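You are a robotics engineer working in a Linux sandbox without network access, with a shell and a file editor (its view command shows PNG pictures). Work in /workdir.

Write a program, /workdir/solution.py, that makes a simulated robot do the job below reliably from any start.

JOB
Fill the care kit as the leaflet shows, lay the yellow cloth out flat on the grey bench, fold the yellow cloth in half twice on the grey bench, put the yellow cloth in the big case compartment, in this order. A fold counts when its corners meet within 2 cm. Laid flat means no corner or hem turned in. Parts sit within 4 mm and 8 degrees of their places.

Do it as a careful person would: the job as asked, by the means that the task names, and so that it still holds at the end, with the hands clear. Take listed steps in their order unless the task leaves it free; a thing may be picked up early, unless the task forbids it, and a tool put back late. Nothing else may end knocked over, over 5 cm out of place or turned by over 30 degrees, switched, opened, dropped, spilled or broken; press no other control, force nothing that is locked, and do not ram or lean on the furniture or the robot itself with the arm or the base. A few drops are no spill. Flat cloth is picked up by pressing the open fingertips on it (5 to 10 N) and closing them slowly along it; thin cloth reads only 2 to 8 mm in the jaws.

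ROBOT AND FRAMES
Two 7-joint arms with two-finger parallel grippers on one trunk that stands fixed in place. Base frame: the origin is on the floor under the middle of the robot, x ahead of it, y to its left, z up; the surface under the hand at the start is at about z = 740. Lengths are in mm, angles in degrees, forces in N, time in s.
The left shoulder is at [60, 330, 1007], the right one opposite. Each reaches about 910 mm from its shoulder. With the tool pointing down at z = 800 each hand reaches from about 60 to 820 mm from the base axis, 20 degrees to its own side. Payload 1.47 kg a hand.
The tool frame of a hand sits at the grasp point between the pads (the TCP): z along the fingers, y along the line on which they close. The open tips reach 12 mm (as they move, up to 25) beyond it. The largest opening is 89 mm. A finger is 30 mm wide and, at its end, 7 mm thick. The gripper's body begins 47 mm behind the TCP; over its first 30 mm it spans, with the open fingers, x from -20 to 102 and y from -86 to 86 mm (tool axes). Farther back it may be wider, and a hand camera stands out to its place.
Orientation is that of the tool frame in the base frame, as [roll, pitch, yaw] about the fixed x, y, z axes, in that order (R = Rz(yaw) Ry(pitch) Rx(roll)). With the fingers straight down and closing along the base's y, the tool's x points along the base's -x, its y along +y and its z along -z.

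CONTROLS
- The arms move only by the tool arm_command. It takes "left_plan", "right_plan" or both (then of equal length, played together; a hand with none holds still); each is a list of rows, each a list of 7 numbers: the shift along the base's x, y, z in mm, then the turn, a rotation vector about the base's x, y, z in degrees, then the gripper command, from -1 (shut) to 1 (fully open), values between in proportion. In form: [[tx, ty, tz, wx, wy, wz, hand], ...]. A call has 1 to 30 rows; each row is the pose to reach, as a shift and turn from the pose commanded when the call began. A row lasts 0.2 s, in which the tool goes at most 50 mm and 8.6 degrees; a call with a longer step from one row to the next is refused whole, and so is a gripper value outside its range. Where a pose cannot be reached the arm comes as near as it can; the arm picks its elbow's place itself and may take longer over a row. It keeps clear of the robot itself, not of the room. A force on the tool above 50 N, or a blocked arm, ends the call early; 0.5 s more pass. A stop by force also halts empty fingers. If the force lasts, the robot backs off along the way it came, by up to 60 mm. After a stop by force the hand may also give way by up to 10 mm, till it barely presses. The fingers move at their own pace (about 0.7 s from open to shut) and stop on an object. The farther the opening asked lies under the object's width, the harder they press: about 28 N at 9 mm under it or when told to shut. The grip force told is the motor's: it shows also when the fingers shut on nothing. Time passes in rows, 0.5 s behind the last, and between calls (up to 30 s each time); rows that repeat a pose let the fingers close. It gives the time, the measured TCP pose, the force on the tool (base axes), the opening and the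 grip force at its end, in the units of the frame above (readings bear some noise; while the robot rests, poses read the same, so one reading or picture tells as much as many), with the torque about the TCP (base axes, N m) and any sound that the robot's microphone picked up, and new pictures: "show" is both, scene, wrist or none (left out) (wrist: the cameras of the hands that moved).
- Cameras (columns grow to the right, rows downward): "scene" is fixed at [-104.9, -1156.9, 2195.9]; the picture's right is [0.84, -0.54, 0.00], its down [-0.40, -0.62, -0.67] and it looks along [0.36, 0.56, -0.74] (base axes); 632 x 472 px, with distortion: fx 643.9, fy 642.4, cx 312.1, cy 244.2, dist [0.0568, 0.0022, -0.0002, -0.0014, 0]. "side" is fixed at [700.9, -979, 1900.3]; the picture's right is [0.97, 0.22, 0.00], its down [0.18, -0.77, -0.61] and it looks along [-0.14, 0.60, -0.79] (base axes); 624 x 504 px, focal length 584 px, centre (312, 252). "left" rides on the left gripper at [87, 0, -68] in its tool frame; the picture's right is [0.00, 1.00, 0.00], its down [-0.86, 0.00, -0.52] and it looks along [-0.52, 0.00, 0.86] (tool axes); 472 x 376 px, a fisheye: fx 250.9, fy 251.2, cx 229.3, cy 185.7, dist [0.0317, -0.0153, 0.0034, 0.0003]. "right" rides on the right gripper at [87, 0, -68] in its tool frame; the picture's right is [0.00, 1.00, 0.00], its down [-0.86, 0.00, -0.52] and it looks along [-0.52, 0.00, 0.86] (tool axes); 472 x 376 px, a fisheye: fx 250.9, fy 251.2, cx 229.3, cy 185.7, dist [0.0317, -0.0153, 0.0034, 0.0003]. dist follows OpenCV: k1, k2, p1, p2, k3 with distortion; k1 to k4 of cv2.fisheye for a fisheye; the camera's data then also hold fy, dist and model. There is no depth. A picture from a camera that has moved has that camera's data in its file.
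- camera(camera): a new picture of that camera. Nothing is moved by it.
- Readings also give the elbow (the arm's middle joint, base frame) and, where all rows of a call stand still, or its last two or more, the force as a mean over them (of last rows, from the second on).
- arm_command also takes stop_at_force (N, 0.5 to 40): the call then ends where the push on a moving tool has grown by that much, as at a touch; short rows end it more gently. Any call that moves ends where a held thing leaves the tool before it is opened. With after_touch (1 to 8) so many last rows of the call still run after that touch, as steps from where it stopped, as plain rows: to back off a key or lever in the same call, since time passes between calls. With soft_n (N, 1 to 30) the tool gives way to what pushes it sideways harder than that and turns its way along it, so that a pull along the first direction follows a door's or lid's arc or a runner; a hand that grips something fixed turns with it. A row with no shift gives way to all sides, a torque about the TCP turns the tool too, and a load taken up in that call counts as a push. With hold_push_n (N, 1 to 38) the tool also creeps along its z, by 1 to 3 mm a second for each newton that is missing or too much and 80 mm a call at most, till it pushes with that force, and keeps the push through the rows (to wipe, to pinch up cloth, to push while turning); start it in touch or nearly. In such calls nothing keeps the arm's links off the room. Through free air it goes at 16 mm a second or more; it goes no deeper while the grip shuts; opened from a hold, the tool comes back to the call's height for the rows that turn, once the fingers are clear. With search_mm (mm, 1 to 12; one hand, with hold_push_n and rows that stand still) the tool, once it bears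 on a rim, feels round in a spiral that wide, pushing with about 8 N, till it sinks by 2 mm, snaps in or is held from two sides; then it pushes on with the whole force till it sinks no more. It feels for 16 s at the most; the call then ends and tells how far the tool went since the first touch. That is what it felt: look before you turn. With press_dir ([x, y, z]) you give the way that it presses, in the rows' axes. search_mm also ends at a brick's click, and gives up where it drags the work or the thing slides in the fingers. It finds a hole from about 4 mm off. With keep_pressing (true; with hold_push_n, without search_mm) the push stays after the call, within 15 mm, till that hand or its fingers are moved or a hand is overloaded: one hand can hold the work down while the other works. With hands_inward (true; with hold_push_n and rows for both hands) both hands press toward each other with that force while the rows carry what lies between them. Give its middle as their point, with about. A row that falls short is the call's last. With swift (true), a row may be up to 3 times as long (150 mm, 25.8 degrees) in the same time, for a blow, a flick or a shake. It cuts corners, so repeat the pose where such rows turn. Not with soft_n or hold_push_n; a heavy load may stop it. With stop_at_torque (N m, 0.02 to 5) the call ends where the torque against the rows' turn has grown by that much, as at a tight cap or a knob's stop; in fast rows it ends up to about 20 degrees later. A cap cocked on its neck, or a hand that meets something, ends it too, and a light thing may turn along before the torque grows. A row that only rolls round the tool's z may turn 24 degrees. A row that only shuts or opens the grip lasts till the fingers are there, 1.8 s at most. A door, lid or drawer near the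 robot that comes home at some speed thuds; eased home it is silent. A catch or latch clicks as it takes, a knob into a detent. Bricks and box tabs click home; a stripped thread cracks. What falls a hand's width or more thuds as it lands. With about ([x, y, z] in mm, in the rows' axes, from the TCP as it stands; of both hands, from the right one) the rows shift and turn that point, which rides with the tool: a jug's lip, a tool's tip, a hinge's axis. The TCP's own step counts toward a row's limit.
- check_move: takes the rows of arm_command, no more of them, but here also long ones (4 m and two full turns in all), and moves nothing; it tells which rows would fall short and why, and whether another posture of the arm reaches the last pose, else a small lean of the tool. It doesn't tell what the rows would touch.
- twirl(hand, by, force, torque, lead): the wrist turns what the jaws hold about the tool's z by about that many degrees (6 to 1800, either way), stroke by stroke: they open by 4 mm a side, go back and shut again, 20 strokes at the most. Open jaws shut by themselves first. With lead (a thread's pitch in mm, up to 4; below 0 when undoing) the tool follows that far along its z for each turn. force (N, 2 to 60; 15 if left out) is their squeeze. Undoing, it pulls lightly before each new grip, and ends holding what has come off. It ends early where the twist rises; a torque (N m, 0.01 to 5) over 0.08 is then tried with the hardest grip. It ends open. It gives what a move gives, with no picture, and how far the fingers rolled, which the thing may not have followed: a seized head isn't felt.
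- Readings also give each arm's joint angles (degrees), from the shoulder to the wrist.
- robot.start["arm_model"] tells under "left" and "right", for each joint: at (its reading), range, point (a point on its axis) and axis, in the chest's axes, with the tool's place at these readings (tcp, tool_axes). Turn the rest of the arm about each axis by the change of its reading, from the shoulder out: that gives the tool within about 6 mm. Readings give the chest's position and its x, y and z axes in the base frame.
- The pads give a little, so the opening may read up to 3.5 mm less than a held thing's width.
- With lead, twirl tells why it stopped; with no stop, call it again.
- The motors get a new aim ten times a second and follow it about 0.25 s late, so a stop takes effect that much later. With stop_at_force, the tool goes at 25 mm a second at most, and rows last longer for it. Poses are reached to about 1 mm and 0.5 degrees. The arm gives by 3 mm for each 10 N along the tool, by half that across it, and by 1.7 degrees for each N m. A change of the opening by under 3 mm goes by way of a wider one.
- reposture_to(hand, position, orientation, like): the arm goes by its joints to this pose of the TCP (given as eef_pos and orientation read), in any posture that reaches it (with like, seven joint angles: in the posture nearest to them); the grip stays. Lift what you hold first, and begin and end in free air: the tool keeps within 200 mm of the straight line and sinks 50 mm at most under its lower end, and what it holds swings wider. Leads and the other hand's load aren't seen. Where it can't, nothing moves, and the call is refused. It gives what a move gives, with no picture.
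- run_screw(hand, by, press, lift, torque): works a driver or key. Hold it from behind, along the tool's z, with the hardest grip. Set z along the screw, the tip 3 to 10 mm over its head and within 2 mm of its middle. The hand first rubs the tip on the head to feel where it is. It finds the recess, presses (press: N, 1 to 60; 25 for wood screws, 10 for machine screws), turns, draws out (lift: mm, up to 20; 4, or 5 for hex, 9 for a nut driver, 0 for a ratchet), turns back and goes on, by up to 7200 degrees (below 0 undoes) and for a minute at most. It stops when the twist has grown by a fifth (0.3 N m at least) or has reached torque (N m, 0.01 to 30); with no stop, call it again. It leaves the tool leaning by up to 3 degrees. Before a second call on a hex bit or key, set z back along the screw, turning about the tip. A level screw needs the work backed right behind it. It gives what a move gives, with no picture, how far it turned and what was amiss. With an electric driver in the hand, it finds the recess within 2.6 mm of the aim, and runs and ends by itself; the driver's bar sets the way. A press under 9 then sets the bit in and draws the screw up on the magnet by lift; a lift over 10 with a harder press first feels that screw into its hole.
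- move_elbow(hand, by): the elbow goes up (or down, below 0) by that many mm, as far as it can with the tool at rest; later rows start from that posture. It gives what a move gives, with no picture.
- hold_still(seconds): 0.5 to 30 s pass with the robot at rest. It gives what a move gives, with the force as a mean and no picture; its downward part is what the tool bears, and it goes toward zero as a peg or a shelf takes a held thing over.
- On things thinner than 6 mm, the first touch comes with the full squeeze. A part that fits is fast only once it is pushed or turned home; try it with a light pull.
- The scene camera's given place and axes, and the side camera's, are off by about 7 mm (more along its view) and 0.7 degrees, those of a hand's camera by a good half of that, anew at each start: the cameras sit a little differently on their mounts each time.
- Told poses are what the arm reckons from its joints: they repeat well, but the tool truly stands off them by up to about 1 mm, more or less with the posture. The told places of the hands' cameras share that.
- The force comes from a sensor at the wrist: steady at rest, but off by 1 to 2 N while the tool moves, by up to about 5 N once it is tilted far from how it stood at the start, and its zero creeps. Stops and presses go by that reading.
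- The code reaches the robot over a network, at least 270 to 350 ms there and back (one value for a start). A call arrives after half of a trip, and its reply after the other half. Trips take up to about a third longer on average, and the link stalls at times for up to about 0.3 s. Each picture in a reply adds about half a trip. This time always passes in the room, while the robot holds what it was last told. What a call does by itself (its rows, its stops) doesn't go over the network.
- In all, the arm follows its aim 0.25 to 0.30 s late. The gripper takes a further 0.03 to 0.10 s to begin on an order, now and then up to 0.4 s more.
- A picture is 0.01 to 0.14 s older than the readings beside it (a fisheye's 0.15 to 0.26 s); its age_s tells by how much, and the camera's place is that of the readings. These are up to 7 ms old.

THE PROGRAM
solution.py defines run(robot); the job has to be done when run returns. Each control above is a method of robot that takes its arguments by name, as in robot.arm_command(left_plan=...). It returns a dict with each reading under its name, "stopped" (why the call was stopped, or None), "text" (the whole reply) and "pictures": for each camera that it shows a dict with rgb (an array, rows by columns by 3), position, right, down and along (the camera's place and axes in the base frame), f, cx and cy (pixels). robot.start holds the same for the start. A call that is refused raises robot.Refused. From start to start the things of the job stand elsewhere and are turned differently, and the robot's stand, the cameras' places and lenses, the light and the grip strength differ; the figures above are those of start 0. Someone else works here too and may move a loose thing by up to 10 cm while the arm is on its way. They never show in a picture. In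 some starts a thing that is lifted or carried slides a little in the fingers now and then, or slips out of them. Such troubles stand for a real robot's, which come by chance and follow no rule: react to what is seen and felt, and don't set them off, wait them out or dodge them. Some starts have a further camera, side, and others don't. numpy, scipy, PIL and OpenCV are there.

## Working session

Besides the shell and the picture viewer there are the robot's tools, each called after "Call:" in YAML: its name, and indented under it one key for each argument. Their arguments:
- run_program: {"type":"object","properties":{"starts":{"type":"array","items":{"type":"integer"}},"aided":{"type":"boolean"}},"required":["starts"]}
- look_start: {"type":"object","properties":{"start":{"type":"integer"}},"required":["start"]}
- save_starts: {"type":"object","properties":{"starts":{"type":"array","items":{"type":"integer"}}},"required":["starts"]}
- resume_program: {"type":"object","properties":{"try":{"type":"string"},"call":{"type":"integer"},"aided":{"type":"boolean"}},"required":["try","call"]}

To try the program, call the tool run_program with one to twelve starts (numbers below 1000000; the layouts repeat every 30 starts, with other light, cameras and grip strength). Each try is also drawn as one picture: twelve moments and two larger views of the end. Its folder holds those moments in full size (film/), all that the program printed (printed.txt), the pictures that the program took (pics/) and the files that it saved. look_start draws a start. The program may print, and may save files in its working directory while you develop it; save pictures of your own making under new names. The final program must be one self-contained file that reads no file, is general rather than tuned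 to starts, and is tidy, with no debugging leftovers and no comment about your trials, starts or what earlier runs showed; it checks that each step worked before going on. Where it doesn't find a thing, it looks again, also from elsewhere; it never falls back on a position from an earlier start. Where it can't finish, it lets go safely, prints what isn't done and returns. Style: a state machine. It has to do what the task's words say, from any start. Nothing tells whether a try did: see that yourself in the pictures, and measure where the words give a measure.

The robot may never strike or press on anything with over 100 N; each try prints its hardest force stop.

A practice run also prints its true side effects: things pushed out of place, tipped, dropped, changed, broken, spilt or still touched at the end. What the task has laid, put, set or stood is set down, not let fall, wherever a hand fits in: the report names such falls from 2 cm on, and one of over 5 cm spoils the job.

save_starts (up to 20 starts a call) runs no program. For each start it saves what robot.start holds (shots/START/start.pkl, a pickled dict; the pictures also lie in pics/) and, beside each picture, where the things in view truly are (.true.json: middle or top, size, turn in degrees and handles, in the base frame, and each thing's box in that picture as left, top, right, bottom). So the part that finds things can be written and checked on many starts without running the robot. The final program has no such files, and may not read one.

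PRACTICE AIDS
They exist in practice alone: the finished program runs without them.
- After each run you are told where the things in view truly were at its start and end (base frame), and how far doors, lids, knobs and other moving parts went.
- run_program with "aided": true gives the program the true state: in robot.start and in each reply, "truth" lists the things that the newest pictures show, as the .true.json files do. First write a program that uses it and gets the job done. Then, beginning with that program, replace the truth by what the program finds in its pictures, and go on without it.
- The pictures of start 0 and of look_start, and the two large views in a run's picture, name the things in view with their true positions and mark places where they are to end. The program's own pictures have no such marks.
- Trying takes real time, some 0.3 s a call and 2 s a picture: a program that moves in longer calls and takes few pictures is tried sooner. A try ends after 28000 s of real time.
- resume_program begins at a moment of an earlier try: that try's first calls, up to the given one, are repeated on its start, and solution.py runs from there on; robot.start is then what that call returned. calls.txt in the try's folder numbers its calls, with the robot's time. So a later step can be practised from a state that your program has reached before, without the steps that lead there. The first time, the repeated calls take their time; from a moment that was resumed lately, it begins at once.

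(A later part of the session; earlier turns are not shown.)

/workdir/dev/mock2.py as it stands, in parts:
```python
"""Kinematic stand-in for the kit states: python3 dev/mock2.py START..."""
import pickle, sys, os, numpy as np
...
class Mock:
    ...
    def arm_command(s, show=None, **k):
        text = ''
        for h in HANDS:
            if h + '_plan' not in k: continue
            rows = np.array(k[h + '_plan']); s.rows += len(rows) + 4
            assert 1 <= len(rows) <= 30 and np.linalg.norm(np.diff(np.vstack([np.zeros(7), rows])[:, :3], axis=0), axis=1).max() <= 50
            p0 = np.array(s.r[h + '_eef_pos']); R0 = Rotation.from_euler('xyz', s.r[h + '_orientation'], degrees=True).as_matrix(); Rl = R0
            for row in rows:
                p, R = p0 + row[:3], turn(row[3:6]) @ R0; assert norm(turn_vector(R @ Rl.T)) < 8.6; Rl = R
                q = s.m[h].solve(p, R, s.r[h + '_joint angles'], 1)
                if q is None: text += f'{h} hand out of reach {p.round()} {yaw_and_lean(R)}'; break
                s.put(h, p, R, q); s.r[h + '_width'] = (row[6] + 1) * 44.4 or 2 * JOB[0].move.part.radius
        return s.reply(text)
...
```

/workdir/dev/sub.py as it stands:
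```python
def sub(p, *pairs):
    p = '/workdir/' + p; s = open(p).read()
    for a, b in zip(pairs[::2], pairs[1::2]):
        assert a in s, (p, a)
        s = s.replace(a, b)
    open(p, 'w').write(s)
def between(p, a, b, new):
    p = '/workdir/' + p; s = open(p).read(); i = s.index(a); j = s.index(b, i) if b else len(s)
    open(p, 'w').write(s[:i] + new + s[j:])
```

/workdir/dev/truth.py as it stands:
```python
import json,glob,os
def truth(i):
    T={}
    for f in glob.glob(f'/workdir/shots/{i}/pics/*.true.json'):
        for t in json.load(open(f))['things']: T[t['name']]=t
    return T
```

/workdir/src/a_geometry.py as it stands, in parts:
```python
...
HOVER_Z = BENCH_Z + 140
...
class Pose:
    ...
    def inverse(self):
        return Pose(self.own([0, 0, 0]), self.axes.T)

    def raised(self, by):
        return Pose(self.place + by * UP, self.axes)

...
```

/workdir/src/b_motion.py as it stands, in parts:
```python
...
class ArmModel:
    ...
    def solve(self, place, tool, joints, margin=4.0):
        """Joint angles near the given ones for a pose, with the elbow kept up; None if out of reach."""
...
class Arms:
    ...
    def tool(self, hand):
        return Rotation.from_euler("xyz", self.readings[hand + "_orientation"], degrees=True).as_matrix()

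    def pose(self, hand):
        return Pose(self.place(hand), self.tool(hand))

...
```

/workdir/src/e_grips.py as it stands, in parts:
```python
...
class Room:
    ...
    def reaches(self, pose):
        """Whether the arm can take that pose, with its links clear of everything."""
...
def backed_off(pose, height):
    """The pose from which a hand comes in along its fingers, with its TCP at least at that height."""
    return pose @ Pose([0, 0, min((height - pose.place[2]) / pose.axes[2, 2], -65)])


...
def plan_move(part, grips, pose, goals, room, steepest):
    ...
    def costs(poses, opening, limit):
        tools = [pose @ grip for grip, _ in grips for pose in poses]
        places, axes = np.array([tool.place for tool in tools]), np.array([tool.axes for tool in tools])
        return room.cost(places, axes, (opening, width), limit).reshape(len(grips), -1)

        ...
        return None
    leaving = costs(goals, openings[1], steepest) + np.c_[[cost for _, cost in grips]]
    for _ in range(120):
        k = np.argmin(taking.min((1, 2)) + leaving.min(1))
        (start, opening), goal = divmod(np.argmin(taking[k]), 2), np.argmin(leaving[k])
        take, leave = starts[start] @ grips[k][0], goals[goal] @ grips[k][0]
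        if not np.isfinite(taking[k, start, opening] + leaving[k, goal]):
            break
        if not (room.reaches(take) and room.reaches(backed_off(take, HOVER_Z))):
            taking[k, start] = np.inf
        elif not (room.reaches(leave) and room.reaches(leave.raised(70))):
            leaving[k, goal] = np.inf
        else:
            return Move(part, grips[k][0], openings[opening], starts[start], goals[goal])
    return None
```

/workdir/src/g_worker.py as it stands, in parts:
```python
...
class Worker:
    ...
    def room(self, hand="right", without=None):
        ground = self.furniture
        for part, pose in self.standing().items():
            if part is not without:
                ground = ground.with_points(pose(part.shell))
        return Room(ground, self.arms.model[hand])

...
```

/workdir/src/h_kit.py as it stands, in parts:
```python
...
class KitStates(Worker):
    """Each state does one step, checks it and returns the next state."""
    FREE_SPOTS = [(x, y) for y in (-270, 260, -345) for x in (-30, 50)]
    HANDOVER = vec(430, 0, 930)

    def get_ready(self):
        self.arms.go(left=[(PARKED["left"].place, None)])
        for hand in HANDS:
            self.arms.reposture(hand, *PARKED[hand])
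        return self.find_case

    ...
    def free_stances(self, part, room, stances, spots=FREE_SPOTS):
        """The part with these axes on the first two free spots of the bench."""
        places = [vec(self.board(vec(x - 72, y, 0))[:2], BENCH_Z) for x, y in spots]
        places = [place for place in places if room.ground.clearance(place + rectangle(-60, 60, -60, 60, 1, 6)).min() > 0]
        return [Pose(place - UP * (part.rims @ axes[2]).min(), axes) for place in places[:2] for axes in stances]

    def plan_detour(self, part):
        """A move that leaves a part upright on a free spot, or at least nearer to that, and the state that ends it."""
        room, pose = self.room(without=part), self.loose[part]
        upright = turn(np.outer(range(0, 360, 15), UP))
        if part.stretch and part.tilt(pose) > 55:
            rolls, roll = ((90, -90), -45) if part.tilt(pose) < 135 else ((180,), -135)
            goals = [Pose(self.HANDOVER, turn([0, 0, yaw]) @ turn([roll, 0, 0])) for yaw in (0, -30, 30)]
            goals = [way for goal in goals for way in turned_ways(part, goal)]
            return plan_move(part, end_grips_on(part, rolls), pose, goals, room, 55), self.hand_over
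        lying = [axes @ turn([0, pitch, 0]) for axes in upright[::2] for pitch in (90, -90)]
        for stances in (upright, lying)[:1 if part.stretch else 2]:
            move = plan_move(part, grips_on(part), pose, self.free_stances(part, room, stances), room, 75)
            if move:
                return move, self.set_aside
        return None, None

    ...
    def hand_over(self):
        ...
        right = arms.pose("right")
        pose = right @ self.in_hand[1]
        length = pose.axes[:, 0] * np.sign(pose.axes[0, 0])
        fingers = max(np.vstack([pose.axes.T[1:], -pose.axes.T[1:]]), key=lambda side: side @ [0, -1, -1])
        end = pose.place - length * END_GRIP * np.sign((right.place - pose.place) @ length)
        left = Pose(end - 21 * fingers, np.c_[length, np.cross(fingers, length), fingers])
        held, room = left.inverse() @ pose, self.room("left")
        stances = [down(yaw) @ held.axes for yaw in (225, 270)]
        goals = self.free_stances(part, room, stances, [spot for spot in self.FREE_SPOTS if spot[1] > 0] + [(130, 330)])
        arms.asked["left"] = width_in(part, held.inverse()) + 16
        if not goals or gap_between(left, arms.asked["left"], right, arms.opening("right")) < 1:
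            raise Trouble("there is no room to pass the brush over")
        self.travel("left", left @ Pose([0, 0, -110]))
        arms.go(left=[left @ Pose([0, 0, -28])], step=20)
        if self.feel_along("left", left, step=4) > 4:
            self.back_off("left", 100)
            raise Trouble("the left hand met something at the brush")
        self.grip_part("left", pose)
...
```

```bash
cd /workdir; python3 - <<'EOF'
exec(open('/workdir/dev/sub.py').read())
sub('dev/mock2.py',"q = s.m[h].solve(p, R, s.r[h + '_joint angles'], 1)","q = s.m[h].solve(p, R, np.array(s.r[h + '_joint angles']) * [1, 1, 0.7, 1, 1, 1, 1], 1)")
sub('src/e_grips.py',
'''        if not (room.reaches(take) and room.reaches(backed_off(take, HOVER_Z))):
            taking[k, start] = np.inf
        elif not (room.reaches(leave) and room.reaches(leave.raised(70))):
            leaving[k, goal] = np.inf''',
'''        alike = [np.allclose(grip.axes, grips[k][0].axes) for grip, _ in grips]
        if not (room.reaches(take) and room.reaches(backed_off(take, HOVER_Z))):
            taking[alike, start] = np.inf
        elif not (room.reaches(leave) and room.reaches(leave.raised(70))):
            leaving[alike, goal] = np.inf''',
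'''        tools = [pose @ grip for grip, _ in grips for pose in poses]
        places, axes = np.array([tool.place for tool in tools]), np.array([tool.axes for tool in tools])
''','''        places = np.stack([pose([grip.place for grip, _ in grips]) for pose in poses], 1).reshape(-1, 3)
        axes = np.stack([pose.axes @ [grip.axes for grip, _ in grips] for pose in poses], 1).reshape(-1, 3, 3)
''')
sub('src/h_kit.py',
"FREE_SPOTS = [(x, y) for y in (-270, 260, -345) for x in (-30, 50)]",
"FREE_SPOTS = [(80, -330), (-20, -280), (180, -350), (40, 270), (-40, 270), (140, 320)]",
"The part with these axes on the first two free spots","The part with these axes on the free spots",
"for place in places[:2] for axes","for place in places for axes",
" if spot[1] > 0] + [(130, 330)])"," if spot[1] > 0])",
'''        arms.asked["left"] = width_in''','''        goals = [goal for goal in goals if room.reaches(goal @ held.inverse())]
        arms.asked["left"] = width_in''',
"upright[::2] for pitch","upright[::3] for pitch")
EOF
./mk kitonly; export OMP_NUM_THREADS=1; python3 dev/mock2.py 0 1 3 13 15 17 & python3 dev/mock2.py 18 20 21 23 25 28; wait;  for i in 0 1 3 15 17 13 18 20 21 23 25 28; do echo == $i; grep -E "choose_move .*grip|reach|PRINT" /tmp/mock_log$i.txt | cut -c18-220 | grep -v "seat_part grip .* pitch 0" | head -4; done
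```

```text
0 rows 1317 cpu 2 KIT DONE hand_over hand_over
18 rows 1030 cpu 3 KIT DONE set_aside set_aside
1 rows 868 cpu 2 KIT DONE set_aside
20 rows 1285 cpu 3 KIT DONE set_aside set_aside hand_over
3 rows 1211 cpu 3 check_kit: the right hand fell short | KIT DONE set_aside set_aside
21 rows 972 cpu 2 KIT DONE set_aside
13 rows 1084 cpu 3 KIT DONE set_aside set_aside
23 rows 1154 cpu 2 KIT DONE hand_over set_aside
15 rows 976 cpu 2 KIT DONE set_aside set_aside
25 rows 918 cpu 2 KIT DONE set_aside
28 rows 951 cpu 2 KIT DONE set_aside
17 rows 1029 cpu 3 KIT DONE set_aside set_aside
== 0
saddle brush hand_over grip [-28.   5. -20.] pitch 166 open 43 from [ 668.  -325.1  756.5] t180 [-92.  14.  -0.] to [430.   0. 930.] [-180.    0.   31.] cpu0.0
saddle brush hand_over grip [-28.  21.   0.] pitch 90 open 47 from [ 383.  -130.   754.6] t90 [-135.    0.   -0.] to [430.   0. 930.] [180.   0.  45.] cpu0.0

== 1
oil bottle set_aside grip [17.  0. 11.] pitch 75 open 43 from [ 731.  -401.   772.7] t56 [179.  19.  -0.] to [ 523. -630.  778.] [-165.   72.   19.] cpu0.8

== 3
grease tub set_aside grip [-17.   0.   1.] pitch 90 open 49 from [ 638.6 -154.2  757.5] t90 [ 0. -0. -0.] to [ 423. -580.  757.] [45. -0.  0.] cpu0.9
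grease tub set_aside grip [14.  0. 11.] pitch 60 open 49 from [ 423.  -580.   757.2] t90 [-135.  -21.  -21.] to [ 423. -580.  758.] [180.  60.  -0.] cpu0.6
paint bottle seat_part grip [-6.  0. 22.] pitch 15 open 37 from [ 477.2 -334.5  777. ] t0 [175. -15.   1.] to [ 422. -322.  795.] [-165.  -14.   -4.] cpu0.2
paint bottle seat_part grip [-6.  0. 22.] pitch 15 open 37 from [ 477.2 -334.5  777. ] t0 [175. -15.   1.] to [ 422. -322.  795.] [-165.  -14.   -4.] cpu0.0
== 15
grease tub set_aside grip [24.  0.  1.] pitch 90 open 49 from [ 687.  -566.   757.2] t90 [-179.   -0.   -0.] to [ 523. -680.  757.] [45. -0.  0.] cpu0.6
grease tub set_aside grip [14.  0. 11.] pitch 60 open 49 from [ 523.  -680.   757.2] t90 [45. 21. 21.] to [ 523. -680.  758.] [ 60. -30. -52.] cpu0.5

== 17
oil bottle set_aside grip [ 24.   0. -19.] pitch 90 open 43 from [ 740.8 -454.3  755.1] t90 [178.  -0.  -0.] to [ 523. -680.  755.] [45. -0.  0.] cpu0.9
oil bottle set_aside grip [17.  0. 11.] pitch 75 open 43 from [ 523.  -680.   754.7] t90 [45. 11. 11.] to [ 523. -680.  778.] [ 60. -38. -65.] cpu0.6

== 13
paint bottle set_aside grip [-24.   0.   4.] pitch 90 open 37 from [ 624.5 -477.1  753.2] t92 [-2. -2.  0.] to [ 423. -680.  751.] [45. -0.  0.] cpu0.7
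paint bottle set_aside grip [21.  0.  5.] pitch 60 open 37 from [ 423.  -680.   751.3] t90 [-135.  -21.  -21.] to [ 423. -680.  765.] [ 60. -30. -52.] cpu0.7

== 18
paint bottle set_aside grip [17.  0. -6.] pitch 90 open 37 from [594.  -21.  751.3] t90 [177.   0.   0.] to [ 473. -580.  751.] [45. -0.  0.] cpu0.9
paint bottle set_aside grip [21.  0.  5.] pitch 60 open 37 from [ 473.  -580.   751.3] t90 [45. 21. 21.] to [ 473. -580.  765.] [-165.   58.   16.] cpu0.7

== 20
oil bottle set_aside grip [ 24.   0. -19.] pitch 90 open 43 from [ 708.1 -379.2  756.4] t90 [171.  -0.   0.] to [ 473. -580.  755.] [45. -0.  0.] cpu1.0
oil bottle set_aside grip [17.  0. 11.] pitch 75 open 43 from [ 473.  -580.   754.7] t90 [45. 11. 11.] to [ 473. -580.  778.] [-165.   72.   19.] cpu0.9
saddle brush hand_over grip [-28.  21.   0.] pitch 90 open 47 from [ 633.2 -473.8  754.6] t90 [-1.  0.  0.] to [430.   0. 930.] [180.   0.  45.] cpu0.1

== 21
oil bottle set_aside grip [17.  0. 11.] pitch 75 open 43 from [ 631.5 -535.7  754.6] t90 [97. -2. 15.] to [ 473. -630.  778.] [180.  75.  -0.] cpu0.8

== 23
saddle brush hand_over grip [28. 21.  0.] pitch 90 open 47 from [ 694.1 -292.8  754.6] t90 [107.  -0.  -0.] to [430.   0. 930.] [180.   0.  45.] cpu0.0
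paint bottle set_aside grip [21.  0.  5.] pitch 60 open 37 from [ 545.4 -464.3  751.4] t90 [91. -1. 30.] to [ 473. -580.  765.] [-165.   58.   16.] cpu0.6

== 25
paint bottle set_aside grip [21.  0.  5.] pitch 60 open 37 from [ 505.4 -461.2  751.4] t90 [85.  3. 30.] to [ 423. -580.  765.] [180.  60.  -0.] cpu0.7

== 28
grease tub set_aside grip [14.  0. 11.] pitch 60 open 49 from [ 593.8 -575.6  757.4] t90 [95. -2. 30.] to [ 473. -680.  758.] [ 60. -30. -52.] cpu0.6
```

Call:
run_program:
  starts: [0,1,3,13,20,23,6,8,17,28,2,7]
  aided: true

```text
start 0: the program ran to its end; ended at 567 s after 215 calls; force stops 0; side effects: none; picture: runs/035_start0/film.png
truly, at the start (base frame, mm): wax tin middle [499.0, -196.0, 760.0], turned 71.0 degrees; round sponge middle [502.0, -603.0, 761.0], turned -96.0 degrees; oil bottle middle [573.0, -247.0, 790.0], turned 93.0 degrees; grease tub middle [509.0, -367.0, 770.0], turned 22.0 degrees; paint bottle middle [597.0, -495.0, 777.0], turned 13.0 degrees; saddle brush middle [669.0, -324.0, 756.0], turned -92.0 degrees; yellow cloth middle [426.0, 172.0, 757.0], its own corners [[300.0, 163.0, 742.0], [402.0, 167.0, 741.0], [568.0, 227.0, 741.0], [397.0, 110.0, 741.0]], 26% lying open; grey bench top [585.0, -200.0, 740.0], turned -90.0 degrees; big case compartment top [343.0, -337.0, 757.0], turned -90.0 degrees; care kit work board middle [415.0, -400.0, 746.0], turned -90.0 degrees; care kit case middle [343.0, -400.0, 767.0], turned -90.0 degrees
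truly, at the end (base frame, mm): wax tin middle [281.0, -528.0, 783.0], turned 7.0 degrees; round sponge middle [502.0, -603.0, 761.0], turned -96.0 degrees; oil bottle middle [573.0, -247.0, 790.0], turned 93.0 degrees; grease tub middle [509.0, -367.0, 770.0], turned 22.0 degrees; paint bottle middle [597.0, -495.0, 777.0], turned 13.0 degrees; saddle brush middle [669.0, -324.0, 756.0], turned -92.0 degrees; yellow cloth middle [426.0, 172.0, 757.0], its own corners [[300.0, 163.0, 742.0], [402.0, 167.0, 741.0], [568.0, 227.0, 741.0], [397.0, 110.0, 741.0]], 26% lying open; grey bench top [585.0, -200.0, 740.0], turned -90.0 degrees; big case compartment top [343.0, -337.0, 757.0], turned -90.0 degrees; care kit case middle [343.0, -400.0, 767.0], turned -90.0 degrees; care kit work board middle [415.0, -400.0, 746.0], turned -90.0 degrees; care kit leaflet middle [777.0, -414.0, 873.0], turned -95.0 degrees
choose_move: the wax tin is not in sight
choose_move: the wax tin is not in sight
choose_move: the wax tin is not in sight
choose_move: the wax tin is not in sight
choose_move: the wax tin is not in sight
GAVE UP too many tries at find_parts

start 1: the program ran to its end; ended at 448 s after 180 calls; force stops 0; side effects: none; picture: runs/035_start1/film.png
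truly, at the start (base frame, mm): wax tin middle [666.0, -120.0, 765.0], turned 135.0 degrees; round sponge middle [628.0, -496.0, 763.0], turned -73.0 degrees; oil bottle middle [732.0, -401.0, 773.0], turned 121.0 degrees; grease tub middle [589.0, -260.0, 770.0], turned -153.0 degrees; paint bottle middle [686.0, -326.0, 777.0], turned -105.0 degrees; saddle brush middle [673.0, -247.0, 768.0], turned 124.0 degrees; yellow cloth middle [558.0, 264.0, 755.0], its own corners [[452.0, 201.0, 741.0], [540.0, 260.0, 741.0], [669.0, 381.0, 741.0], [609.0, 181.0, 741.0]], 27% lying open; grey bench top [685.0, -100.0, 740.0], turned -90.0 degrees; big case compartment top [443.0, -237.0, 757.0], turned -90.0 degrees; care kit case middle [443.0, -300.0, 767.0], turned -90.0 degrees
truly, at the end (base frame, mm): wax tin middle [381.0, -428.0, 783.0], turned 144.0 degrees; round sponge middle [628.0, -496.0, 763.0], turned -73.0 degrees; oil bottle middle [732.0, -401.0, 773.0], turned 121.0 degrees; grease tub middle [589.0, -260.0, 770.0], turned -153.0 degrees; paint bottle middle [686.0, -326.0, 777.0], turned -105.0 degrees; saddle brush middle [673.0, -247.0, 768.0], turned 124.0 degrees; yellow cloth middle [558.0, 264.0, 755.0], its own corners [[452.0, 201.0, 741.0], [540.0, 260.0, 741.0], [669.0, 381.0, 741.0], [609.0, 181.0, 741.0]], 27% lying open; grey bench top [685.0, -100.0, 740.0], turned -90.0 degrees; big case compartment top [443.0, -237.0, 757.0], turned -90.0 degrees; care kit case middle [443.0, -300.0, 767.0], turned -90.0 degrees; care kit work board middle [515.0, -300.0, 746.0], turned -90.0 degrees
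take_part: the wax tin is no longer where it was seen
take_part: the wax tin is no longer where it was seen
take_part: the wax tin is no longer where it was seen
choose_move: the wax tin is not in sight
choose_move: the wax tin is not in sight
GAVE UP too many tries at find_parts

start 3: the program ran to its end; ended at 576 s after 257 calls; force stops 0; side effects: none; picture: runs/035_start3/film.png
truly, at the start (base frame, mm): wax tin middle [533.0, -95.0, 765.0], turned 174.0 degrees; round sponge middle [491.0, -457.0, 755.0], turned -22.0 degrees; oil bottle middle [550.0, -432.0, 790.0], turned 93.0 degrees; grease tub middle [639.0, -154.0, 758.0], turned -89.0 degrees; paint bottle middle [477.0, -335.0, 777.0], turned 71.0 degrees; saddle brush middle [576.0, -334.0, 768.0], turned 103.0 degrees; yellow cloth middle [539.0, 314.0, 758.0], its own corners [[412.0, 306.0, 742.0], [515.0, 314.0, 741.0], [658.0, 398.0, 741.0], [546.0, 247.0, 741.0]], 25% lying open; grey bench top [585.0, -50.0, 740.0], turned -90.0 degrees; big case compartment top [343.0, -187.0, 757.0], turned -90.0 degrees; care kit work board middle [415.0, -250.0, 746.0], turned -90.0 degrees; care kit case middle [343.0, -250.0, 767.0], turned -90.0 degrees; care kit leaflet middle [766.0, -254.0, 873.0], turned -94.0 degrees
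truly, at the end (base frame, mm): wax tin middle [281.0, -378.0, 783.0], turned 85.0 degrees; round sponge middle [351.0, -379.0, 785.0], turned -54.0 degrees; oil bottle middle [411.0, -380.0, 808.0], turned 101.0 degrees; grease tub middle [374.0, -318.0, 788.0], turned -51.0 degrees; paint bottle middle [423.0, -323.0, 795.0], turned 87.0 degrees; saddle brush middle [297.0, -316.0, 786.0], turned 180.0 degrees; yellow cloth middle [539.0, 314.0, 758.0], its own corners [[412.0, 306.0, 742.0], [515.0, 314.0, 741.0], [658.0, 398.0, 741.0], [546.0, 247.0, 741.0]], 25% lying open; grey bench top [585.0, -50.0, 740.0], turned -90.0 degrees; big case compartment top [343.0, -187.0, 757.0], turned -90.0 degrees; care kit case middle [343.0, -250.0, 767.0], turned -90.0 degrees; care kit work board middle [415.0, -250.0, 746.0], turned -90.0 degrees; care kit leaflet middle [766.0, -254.0, 873.0], turned -94.0 degrees
seat_part: stopped in row 8 (right hand): the held thing left the tool; the commanded pose is now the measured one
set_aside: stopped in row 17 (right hand): the held thing left the tool; the commanded pose is now the measured one
choose_move: the wax tin is not in sight
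choose_move: the wax tin is not in sight
choose_move: the wax tin is not in sight
GAVE UP too many tries at find_parts

start 13: the program ran to its end; ended at 665 s after 281 calls; force stops 0; side effects: none; picture: runs/035_start13/film.png
truly, at the start (base frame, mm): wax tin middle [580.0, -214.0, 765.0], turned -155.0 degrees; round sponge middle [579.0, -560.0, 755.0], turned -27.0 degrees; oil bottle middle [540.0, -455.0, 790.0], turned -54.0 degrees; grease tub middle [501.0, -306.0, 770.0], turned 134.0 degrees; paint bottle middle [626.0, -478.0, 752.0], turned 88.0 degrees; saddle brush middle [578.0, -323.0, 768.0], turned -78.0 degrees; yellow cloth middle [520.0, 283.0, 762.0], its own corners [[404.0, 265.0, 741.0], [515.0, 280.0, 740.0], [612.0, 372.0, 741.0], [484.0, 254.0, 788.0]], 21% lying open; grey bench top [585.0, -150.0, 740.0], turned -90.0 degrees; big case compartment top [343.0, -287.0, 757.0], turned -90.0 degrees; care kit work board middle [415.0, -350.0, 746.0], turned -90.0 degrees; care kit leaflet middle [766.0, -364.0, 873.0], turned -87.0 degrees; care kit case middle [343.0, -350.0, 767.0], turned -90.0 degrees
truly, at the end (base frame, mm): wax tin middle [279.0, -478.0, 783.0], turned -1.0 degrees; round sponge middle [348.0, -479.0, 785.0], turned -85.0 degrees; oil bottle middle [409.0, -479.0, 808.0], turned -68.0 degrees; grease tub middle [373.0, -417.0, 788.0], turned -157.0 degrees; paint bottle middle [419.0, -422.0, 795.0], turned 127.0 degrees; saddle brush middle [294.0, -416.0, 786.0], turned 0.0 degrees; yellow cloth middle [520.0, 283.0, 762.0], its own corners [[404.0, 265.0, 741.0], [515.0, 280.0, 740.0], [612.0, 372.0, 741.0], [484.0, 254.0, 788.0]], 21% lying open; grey bench top [585.0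, -150.0, 740.0], turned -90.0 degrees; big case compartment top [340.0, -286.0, 757.0], turned -90.0 degrees; care kit case middle [340.0, -349.0, 767.0], turned -90.0 degrees; care kit work board middle [415.0, -350.0, 746.0], turned -90.0 degrees; care kit leaflet middle [766.0, -364.0, 873.0], turned -87.0 degrees
take_part: the wax tin is no longer where it was seen
take_part: the paint bottle is no longer where it was seen
choose_move: the wax tin is not in sight
choose_move: the wax tin is not in sight
choose_move: the wax tin is not in sight
GAVE UP too many tries at find_parts

start 20: the program ran to its end; ended at 455 s after 189 calls; force stops 0; side effects: none; picture: runs/035_start20/film.png
truly, at the start (base frame, mm): wax tin middle [551.0, -145.0, 765.0], turned 41.0 degrees; round sponge middle [648.0, -159.0, 767.0], turned -23.0 degrees; oil bottle middle [708.0, -380.0, 755.0], turned -99.0 degrees; grease tub middle [550.0, -290.0, 770.0], turned -90.0 degrees; paint bottle middle [590.0, -379.0, 777.0], turned 33.0 degrees; saddle brush middle [634.0, -475.0, 755.0], turned 179.0 degrees; yellow cloth middle [576.0, 307.0, 758.0], its own corners [[466.0, 282.0, 741.0], [554.0, 315.0, 741.0], [694.0, 396.0, 741.0], [618.0, 220.0, 741.0]], 26% lying open; grey bench top [635.0, -50.0, 740.0], turned -90.0 degrees; big case compartment top [393.0, -187.0, 757.0], turned -90.0 degrees; care kit case middle [393.0, -250.0, 767.0], turned -90.0 degrees
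truly, at the end (base frame, mm): wax tin middle [331.0, -379.0, 783.0], turned -78.0 degrees; round sponge middle [648.0, -159.0, 767.0], turned -23.0 degrees; oil bottle middle [708.0, -380.0, 755.0], turned -99.0 degrees; grease tub middle [550.0, -290.0, 770.0], turned -90.0 degrees; paint bottle middle [590.0, -379.0, 777.0], turned 33.0 degrees; saddle brush middle [634.0, -475.0, 755.0], turned 179.0 degrees; yellow cloth middle [576.0, 307.0, 758.0], its own corners [[466.0, 282.0, 741.0], [554.0, 315.0, 741.0], [694.0, 396.0, 741.0], [618.0, 220.0, 741.0]], 26% lying open; grey bench top [635.0, -50.0, 740.0], turned -90.0 degrees; big case compartment top [392.0, -189.0, 757.0], turned -90.0 degrees; care kit case middle [392.0, -252.0, 767.0], turned -90.0 degrees; care kit work board middle [465.0, -250.0, 746.0], turned -90.0 degrees
take_part: the wax tin is no longer where it was seen
take_part: the wax tin is no longer where it was seen
take_part: the wax tin is no longer where it was seen
choose_move: the wax tin is not in sight
GAVE UP too many tries at find_parts

start 23: the program ran to its end; ended at 488 s after 193 calls; force stops 0; side effects: none; picture: runs/035_start23/film.png
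truly, at the start (base frame, mm): wax tin middle [593.0, -128.0, 765.0], turned -11.0 degrees; round sponge middle [639.0, -399.0, 767.0], turned -136.0 degrees; oil bottle middle [633.0, -472.0, 778.0], turned 104.0 degrees; grease tub middle [584.0, -292.0, 770.0], turned 70.0 degrees; paint bottle middle [546.0, -466.0, 752.0], turned 2.0 degrees; saddle brush middle [695.0, -293.0, 755.0], turned -73.0 degrees; yellow cloth middle [495.0, 354.0, 758.0], its own corners [[384.0, 356.0, 741.0], [470.0, 332.0, 741.0], [641.0, 418.0, 741.0], [455.0, 268.0, 741.0]], 29% lying open; grey bench top [635.0, -50.0, 740.0], turned -90.0 degrees; big case compartment top [393.0, -187.0, 757.0], turned -90.0 degrees
truly, at the end (base frame, mm): wax tin middle [366.0, -345.0, 795.0], turned 41.0 degrees; round sponge middle [639.0, -399.0, 767.0], turned -136.0 degrees; oil bottle middle [633.0, -472.0, 778.0], turned 104.0 degrees; grease tub middle [584.0, -292.0, 770.0], turned 70.0 degrees; paint bottle middle [546.0, -466.0, 752.0], turned 2.0 degrees; saddle brush middle [695.0, -293.0, 755.0], turned -73.0 degrees; yellow cloth middle [495.0, 354.0, 758.0], its own corners [[384.0, 356.0, 741.0], [470.0, 332.0, 741.0], [641.0, 418.0, 741.0], [455.0, 268.0, 741.0]], 29% lying open; grey bench top [635.0, -50.0, 740.0], turned -90.0 degrees; big case compartment top [393.0, -187.0, 757.0], turned -90.0 degrees; care kit case middle [393.0, -250.0, 767.0], turned -90.0 degrees; care kit work board middle [465.0, -250.0, 746.0], turned -90.0 degrees
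seat_part: stopped in row 14 (right hand): the held thing left the tool; the commanded pose is now the measured one
choose_move: the wax tin is not in sight
choose_move: the wax tin is not in sight
choose_move: the wax tin is not in sight
choose_move: the wax tin is not in sight
choose_move: the wax tin is not in sight
GAVE UP too many tries at find_parts

start 6: the program ran to its end; ended at 513 s after 222 calls; force stops 0; side effects: none; picture: runs/035_start6/film.png
truly, at the start (base frame, mm): wax tin middle [528.0, -167.0, 765.0], turned 108.0 degrees; round sponge middle [522.0, -251.0, 767.0], turned -178.0 degrees; oil bottle middle [486.0, -462.0, 790.0], turned 59.0 degrees; grease tub middle [581.0, -248.0, 770.0], turned 63.0 degrees; paint bottle middle [591.0, -313.0, 777.0], turned -32.0 degrees; saddle brush middle [577.0, -424.0, 768.0], turned -14.0 degrees; yellow cloth middle [458.0, 273.0, 758.0], its own corners [[339.0, 258.0, 741.0], [446.0, 262.0, 741.0], [582.0, 349.0, 741.0], [474.0, 198.0, 741.0]], 24% lying open; grey bench top [585.0, -150.0, 740.0], turned -90.0 degrees; big case compartment top [343.0, -287.0, 757.0], turned -90.0 degrees; care kit work board middle [415.0, -350.0, 746.0], turned -90.0 degrees; care kit case middle [343.0, -350.0, 767.0], turned -90.0 degrees
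truly, at the end (base frame, mm): wax tin middle [279.0, -478.0, 783.0], turned -98.0 degrees; round sponge middle [349.0, -481.0, 785.0], turned 165.0 degrees; oil bottle middle [409.0, -481.0, 808.0], turned 41.0 degrees; grease tub middle [370.0, -420.0, 788.0], turned 144.0 degrees; paint bottle middle [591.0, -313.0, 777.0], turned -32.0 degrees; saddle brush middle [294.0, -418.0, 786.0], turned -1.0 degrees; yellow cloth middle [458.0, 273.0, 758.0], its own corners [[339.0, 258.0, 741.0], [446.0, 262.0, 741.0], [582.0, 349.0, 741.0], [474.0, 198.0, 741.0]], 24% lying open; grey bench top [585.0, -150.0, 740.0], turned -90.0 degrees; big case compartment top [341.0, -289.0, 757.0], turned -90.0 degrees; care kit case middle [341.0, -352.0, 767.0], turned -90.0 degrees; care kit work board middle [415.0, -350.0, 746.0], turned -90.0 degrees; care kit leaflet middle [774.0, -333.0, 873.0], turned -95.0 degrees
take_part: the wax tin is no longer where it was seen
seat_part: stopped in row 1 (right hand): the held thing left the tool; the commanded pose is now the measured one
take_part: the grease tub is no longer where it was seen
choose_move: the wax tin is not in sight
choose_move: the wax tin is not in sight
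GAVE UP too many tries at find_parts

start 8: the program ran to its end; ended at 445 s after 183 calls; force stops 0; side effects: none; picture: runs/035_start8/film.png
truly, at the start (base frame, mm): wax tin middle [686.0, -68.0, 765.0], turned -92.0 degrees; round sponge middle [600.0, -298.0, 767.0], turned 11.0 degrees; oil bottle middle [624.0, -371.0, 790.0], turned 21.0 degrees; grease tub middle [631.0, 6.0, 763.0], turned -131.0 degrees; paint bottle middle [706.0, -410.0, 765.0], turned 83.0 degrees; saddle brush middle [673.0, -200.0, 768.0], turned -90.0 degrees; yellow cloth middle [552.0, 353.0, 755.0], its own corners [[439.0, 361.0, 741.0], [529.0, 346.0, 741.0], [670.0, 416.0, 741.0], [541.0, 265.0, 741.0]], 26% lying open; grey bench top [685.0, 0.0, 740.0], turned -90.0 degrees; big case compartment top [443.0, -137.0, 757.0], turned -90.0 degrees
truly, at the end (base frame, mm): wax tin middle [381.0, -326.0, 783.0], turned 134.0 degrees; round sponge middle [600.0, -298.0, 767.0], turned 11.0 degrees; oil bottle middle [624.0, -371.0, 790.0], turned 21.0 degrees; grease tub middle [631.0, 6.0, 763.0], turned -131.0 degrees; paint bottle middle [706.0, -410.0, 765.0], turned 83.0 degrees; saddle brush middle [673.0, -200.0, 768.0], turned -90.0 degrees; yellow cloth middle [552.0, 353.0, 755.0], its own corners [[439.0, 361.0, 741.0], [529.0, 346.0, 741.0], [670.0, 416.0, 741.0], [541.0, 265.0, 741.0]], 26% lying open; grey bench top [685.0, 0.0, 740.0], turned -90.0 degrees; big case compartment top [443.0, -137.0, 757.0], turned -90.0 degrees; care kit case middle [443.0, -200.0, 767.0], turned -90.0 degrees; care kit work board middle [515.0, -200.0, 746.0], turned -90.0 degrees
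take_part: the wax tin is no longer where it was seen
take_part: the wax tin is no longer where it was seen
take_part: the wax tin is no longer where it was seen
take_part: the wax tin is no longer where it was seen
choose_move: the wax tin is not in sight
GAVE UP too many tries at find_parts

start 17: the program ran to its end; ended at 403 s after 164 calls; force stops 0; side effects: none; picture: runs/035_start17/film.png
truly, at the start (base frame, mm): wax tin middle [674.0, -247.0, 765.0], turned -115.0 degrees; round sponge middle [605.0, -153.0, 763.0], turned 177.0 degrees; oil bottle middle [743.0, -454.0, 755.0], turned 88.0 degrees; grease tub middle [617.0, -456.0, 770.0], turned -174.0 degrees; paint bottle middle [713.0, -516.0, 765.0], turned 32.0 degrees; saddle brush middle [673.0, -350.0, 768.0], turned -90.0 degrees; yellow cloth middle [568.0, 320.0, 757.0], its own corners [[445.0, 306.0, 742.0], [544.0, 290.0, 741.0], [659.0, 425.0, 741.0], [560.0, 258.0, 741.0]], 25% lying open; grey bench top [685.0, -150.0, 740.0], turned -90.0 degrees; big case compartment top [443.0, -287.0, 757.0], turned -90.0 degrees; care kit case middle [443.0, -350.0, 767.0], turned -90.0 degrees; care kit work board middle [515.0, -350.0, 746.0], turned -90.0 degrees; care kit leaflet middle [869.0, -337.0, 873.0], turned -84.0 degrees
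truly, at the end (base frame, mm): wax tin middle [381.0, -477.0, 783.0], turned -2.0 degrees; round sponge middle [605.0, -153.0, 763.0], turned 177.0 degrees; oil bottle middle [743.0, -454.0, 755.0], turned 88.0 degrees; grease tub middle [617.0, -456.0, 770.0], turned -174.0 degrees; paint bottle middle [713.0, -516.0, 765.0], turned 32.0 degrees; saddle brush middle [673.0, -350.0, 768.0], turned -90.0 degrees; yellow cloth middle [568.0, 320.0, 757.0], its own corners [[445.0, 306.0, 742.0], [544.0, 290.0, 741.0], [659.0, 425.0, 741.0], [560.0, 258.0, 741.0]], 25% lying open; grey bench top [685.0, -150.0, 740.0], turned -90.0 degrees; big case compartment top [443.0, -287.0, 757.0], turned -90.0 degrees; care kit case middle [443.0, -350.0, 767.0], turned -90.0 degrees; care kit work board middle [515.0, -350.0, 746.0], turned -90.0 degrees
choose_move: the wax tin is not in sight
choose_move: the wax tin is not in sight
choose_move: the wax tin is not in sight
choose_move: the wax tin is not in sight
choose_move: the wax tin is not in sight
GAVE UP too many tries at find_parts

start 28: the program ran to its end; ended at 463 s after 178 calls; force stops 0; side effects: none; picture: runs/035_start28/film.png
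truly, at the start (base frame, mm): wax tin middle [562.0, -142.0, 759.0], turned -173.0 degrees; round sponge middle [602.0, -478.0, 767.0], turned -128.0 degrees; oil bottle middle [666.0, -449.0, 778.0], turned 90.0 degrees; grease tub middle [594.0, -577.0, 758.0], turned -177.0 degrees; paint bottle middle [623.0, -216.0, 777.0], turned -176.0 degrees; saddle brush middle [573.0, -285.0, 768.0], turned 143.0 degrees; yellow cloth middle [508.0, 189.0, 762.0], its own corners [[404.0, 135.0, 741.0], [491.0, 179.0, 741.0], [611.0, 309.0, 741.0], [506.0, 127.0, 748.0]], 25% lying open; grey bench top [635.0, -150.0, 740.0], turned -90.0 degrees; big case compartment top [393.0, -287.0, 757.0], turned -90.0 degrees; care kit case middle [393.0, -350.0, 767.0], turned -90.0 degrees
truly, at the end (base frame, mm): wax tin middle [358.0, -442.0, 795.0], turned 175.0 degrees; round sponge middle [602.0, -478.0, 767.0], turned -128.0 degrees; oil bottle middle [666.0, -449.0, 778.0], turned 90.0 degrees; grease tub middle [594.0, -577.0, 758.0], turned -177.0 degrees; paint bottle middle [623.0, -216.0, 777.0], turned -176.0 degrees; saddle brush middle [573.0, -285.0, 768.0], turned 143.0 degrees; yellow cloth middle [508.0, 189.0, 762.0], its own corners [[404.0, 135.0, 741.0], [491.0, 179.0, 741.0], [611.0, 309.0, 741.0], [506.0, 127.0, 748.0]], 25% lying open; grey bench top [635.0, -150.0, 740.0], turned -90.0 degrees; big case compartment top [393.0, -287.0, 757.0], turned -90.0 degrees; care kit case middle [393.0, -350.0, 767.0], turned -90.0 degrees; care kit work board middle [465.0, -350.0, 746.0], turned -90.0 degrees
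take_part: the wax tin is no longer where it was seen
seat_part: stopped in row 15 (right hand): the held thing left the tool; the commanded pose is now the measured one
choose_move: the wax tin is not in sight
choose_move: the wax tin is not in sight
choose_move: the wax tin is not in sight
choose_move: the wax tin is not in sight
GAVE UP too many tries at find_parts

start 2: the program ran to its end; ended at 548 s after 235 calls; force stops 0; side effects: none; picture: runs/035_start2/film.png
truly, at the start (base frame, mm): wax tin middle [739.0, -155.0, 762.0], turned -131.0 degrees; round sponge middle [652.0, -281.0, 767.0], turned -105.0 degrees; oil bottle middle [670.0, -553.0, 778.0], turned -104.0 degrees; grease tub middle [712.0, -294.0, 770.0], turned 9.0 degrees; paint bottle middle [743.0, -492.0, 777.0], turned -168.0 degrees; saddle brush middle [729.0, -410.0, 768.0], turned 60.0 degrees; yellow cloth middle [667.0, 245.0, 756.0], its own corners [[567.0, 182.0, 741.0], [652.0, 223.0, 740.0], [778.0, 366.0, 741.0], [702.0, 161.0, 741.0]], 28% lying open; grey bench top [735.0, -150.0, 740.0], turned -90.0 degrees; big case compartment top [493.0, -287.0, 757.0], turned -90.0 degrees; care kit case middle [493.0, -350.0, 767.0], turned -90.0 degrees; care kit work board middle [565.0, -350.0, 746.0], turned -90.0 degrees; care kit leaflet middle [911.0, -353.0, 873.0], turned -89.0 degrees
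truly, at the end (base frame, mm): wax tin middle [431.0, -477.0, 783.0], turned 85.0 degrees; round sponge middle [502.0, -480.0, 785.0], turned -101.0 degrees; oil bottle middle [560.0, -480.0, 808.0], turned -111.0 degrees; grease tub middle [524.0, -419.0, 788.0], turned -76.0 degrees; paint bottle middle [573.0, -422.0, 795.0], turned 2.0 degrees; saddle brush middle [446.0, -416.0, 786.0], turned 0.0 degrees; yellow cloth middle [667.0, 245.0, 756.0], its own corners [[567.0, 182.0, 741.0], [652.0, 223.0, 740.0], [778.0, 366.0, 741.0], [702.0, 161.0, 741.0]], 28% lying open; grey bench top [735.0, -150.0, 740.0], turned -90.0 degrees; big case compartment top [493.0, -287.0, 757.0], turned -90.0 degrees; care kit case middle [493.0, -350.0, 767.0], turned -90.0 degrees; care kit work board middle [565.0, -350.0, 746.0], turned -90.0 degrees
find_case: the case could not be measured
choose_move: the wax tin is not in sight
choose_move: the wax tin is not in sight
choose_move: the wax tin is not in sight
choose_move: the wax tin is not in sight
choose_move: the wax tin is not in sight
GAVE UP too many tries at find_parts

start 7: the program ran to its end; ended at 666 s after 289 calls; force stops 0; side effects: none; picture: runs/035_start7/film.png
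truly, at the start (base frame, mm): wax tin middle [564.0, -39.0, 759.0], turned 12.0 degrees; round sponge middle [565.0, -371.0, 767.0], turned 161.0 degrees; oil bottle middle [481.0, -455.0, 778.0], turned -127.0 degrees; grease tub middle [588.0, -116.0, 770.0], turned -105.0 degrees; paint bottle middle [540.0, -480.0, 765.0], turned 92.0 degrees; saddle brush middle [511.0, -278.0, 768.0], turned -175.0 degrees; yellow cloth middle [430.0, 346.0, 759.0], its own corners [[313.0, 317.0, 741.0], [405.0, 340.0, 741.0], [533.0, 431.0, 741.0], [502.0, 311.0, 741.0]], 20% lying open; grey bench top [585.0, -50.0, 740.0], turned -90.0 degrees; big case compartment top [343.0, -187.0, 757.0], turned -90.0 degrees; care kit work board middle [415.0, -250.0, 746.0], turned -90.0 degrees; care kit case middle [343.0, -250.0, 767.0], turned -90.0 degrees; care kit leaflet middle [752.0, -229.0, 873.0], turned -92.0 degrees
truly, at the end (base frame, mm): wax tin middle [280.0, -376.0, 783.0], turned 31.0 degrees; round sponge middle [351.0, -379.0, 785.0], turned -131.0 degrees; oil bottle middle [411.0, -380.0, 808.0], turned -77.0 degrees; grease tub middle [374.0, -318.0, 788.0], turned -128.0 degrees; paint bottle middle [422.0, -323.0, 795.0], turned -71.0 degrees; saddle brush middle [296.0, -316.0, 786.0], turned -179.0 degrees; yellow cloth middle [430.0, 346.0, 759.0], its own corners [[313.0, 317.0, 741.0], [405.0, 340.0, 741.0], [533.0, 431.0, 741.0], [502.0, 311.0, 741.0]], 20% lying open; grey bench top [585.0, -50.0, 740.0], turned -90.0 degrees; big case compartment top [343.0, -187.0, 757.0], turned -90.0 degrees; care kit case middle [343.0, -250.0, 767.0], turned -90.0 degrees; care kit work board middle [415.0, -250.0, 746.0], turned -90.0 degrees; care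 kit leaflet middle [752.0, -229.0, 873.0], turned -92.0 degrees
choose_move: the wax tin is not in sight
choose_move: the wax tin is not in sight
choose_move: the wax tin is not in sight
choose_move: the wax tin is not in sight
choose_move: the wax tin is not in sight
GAVE UP too many tries at find_parts
```

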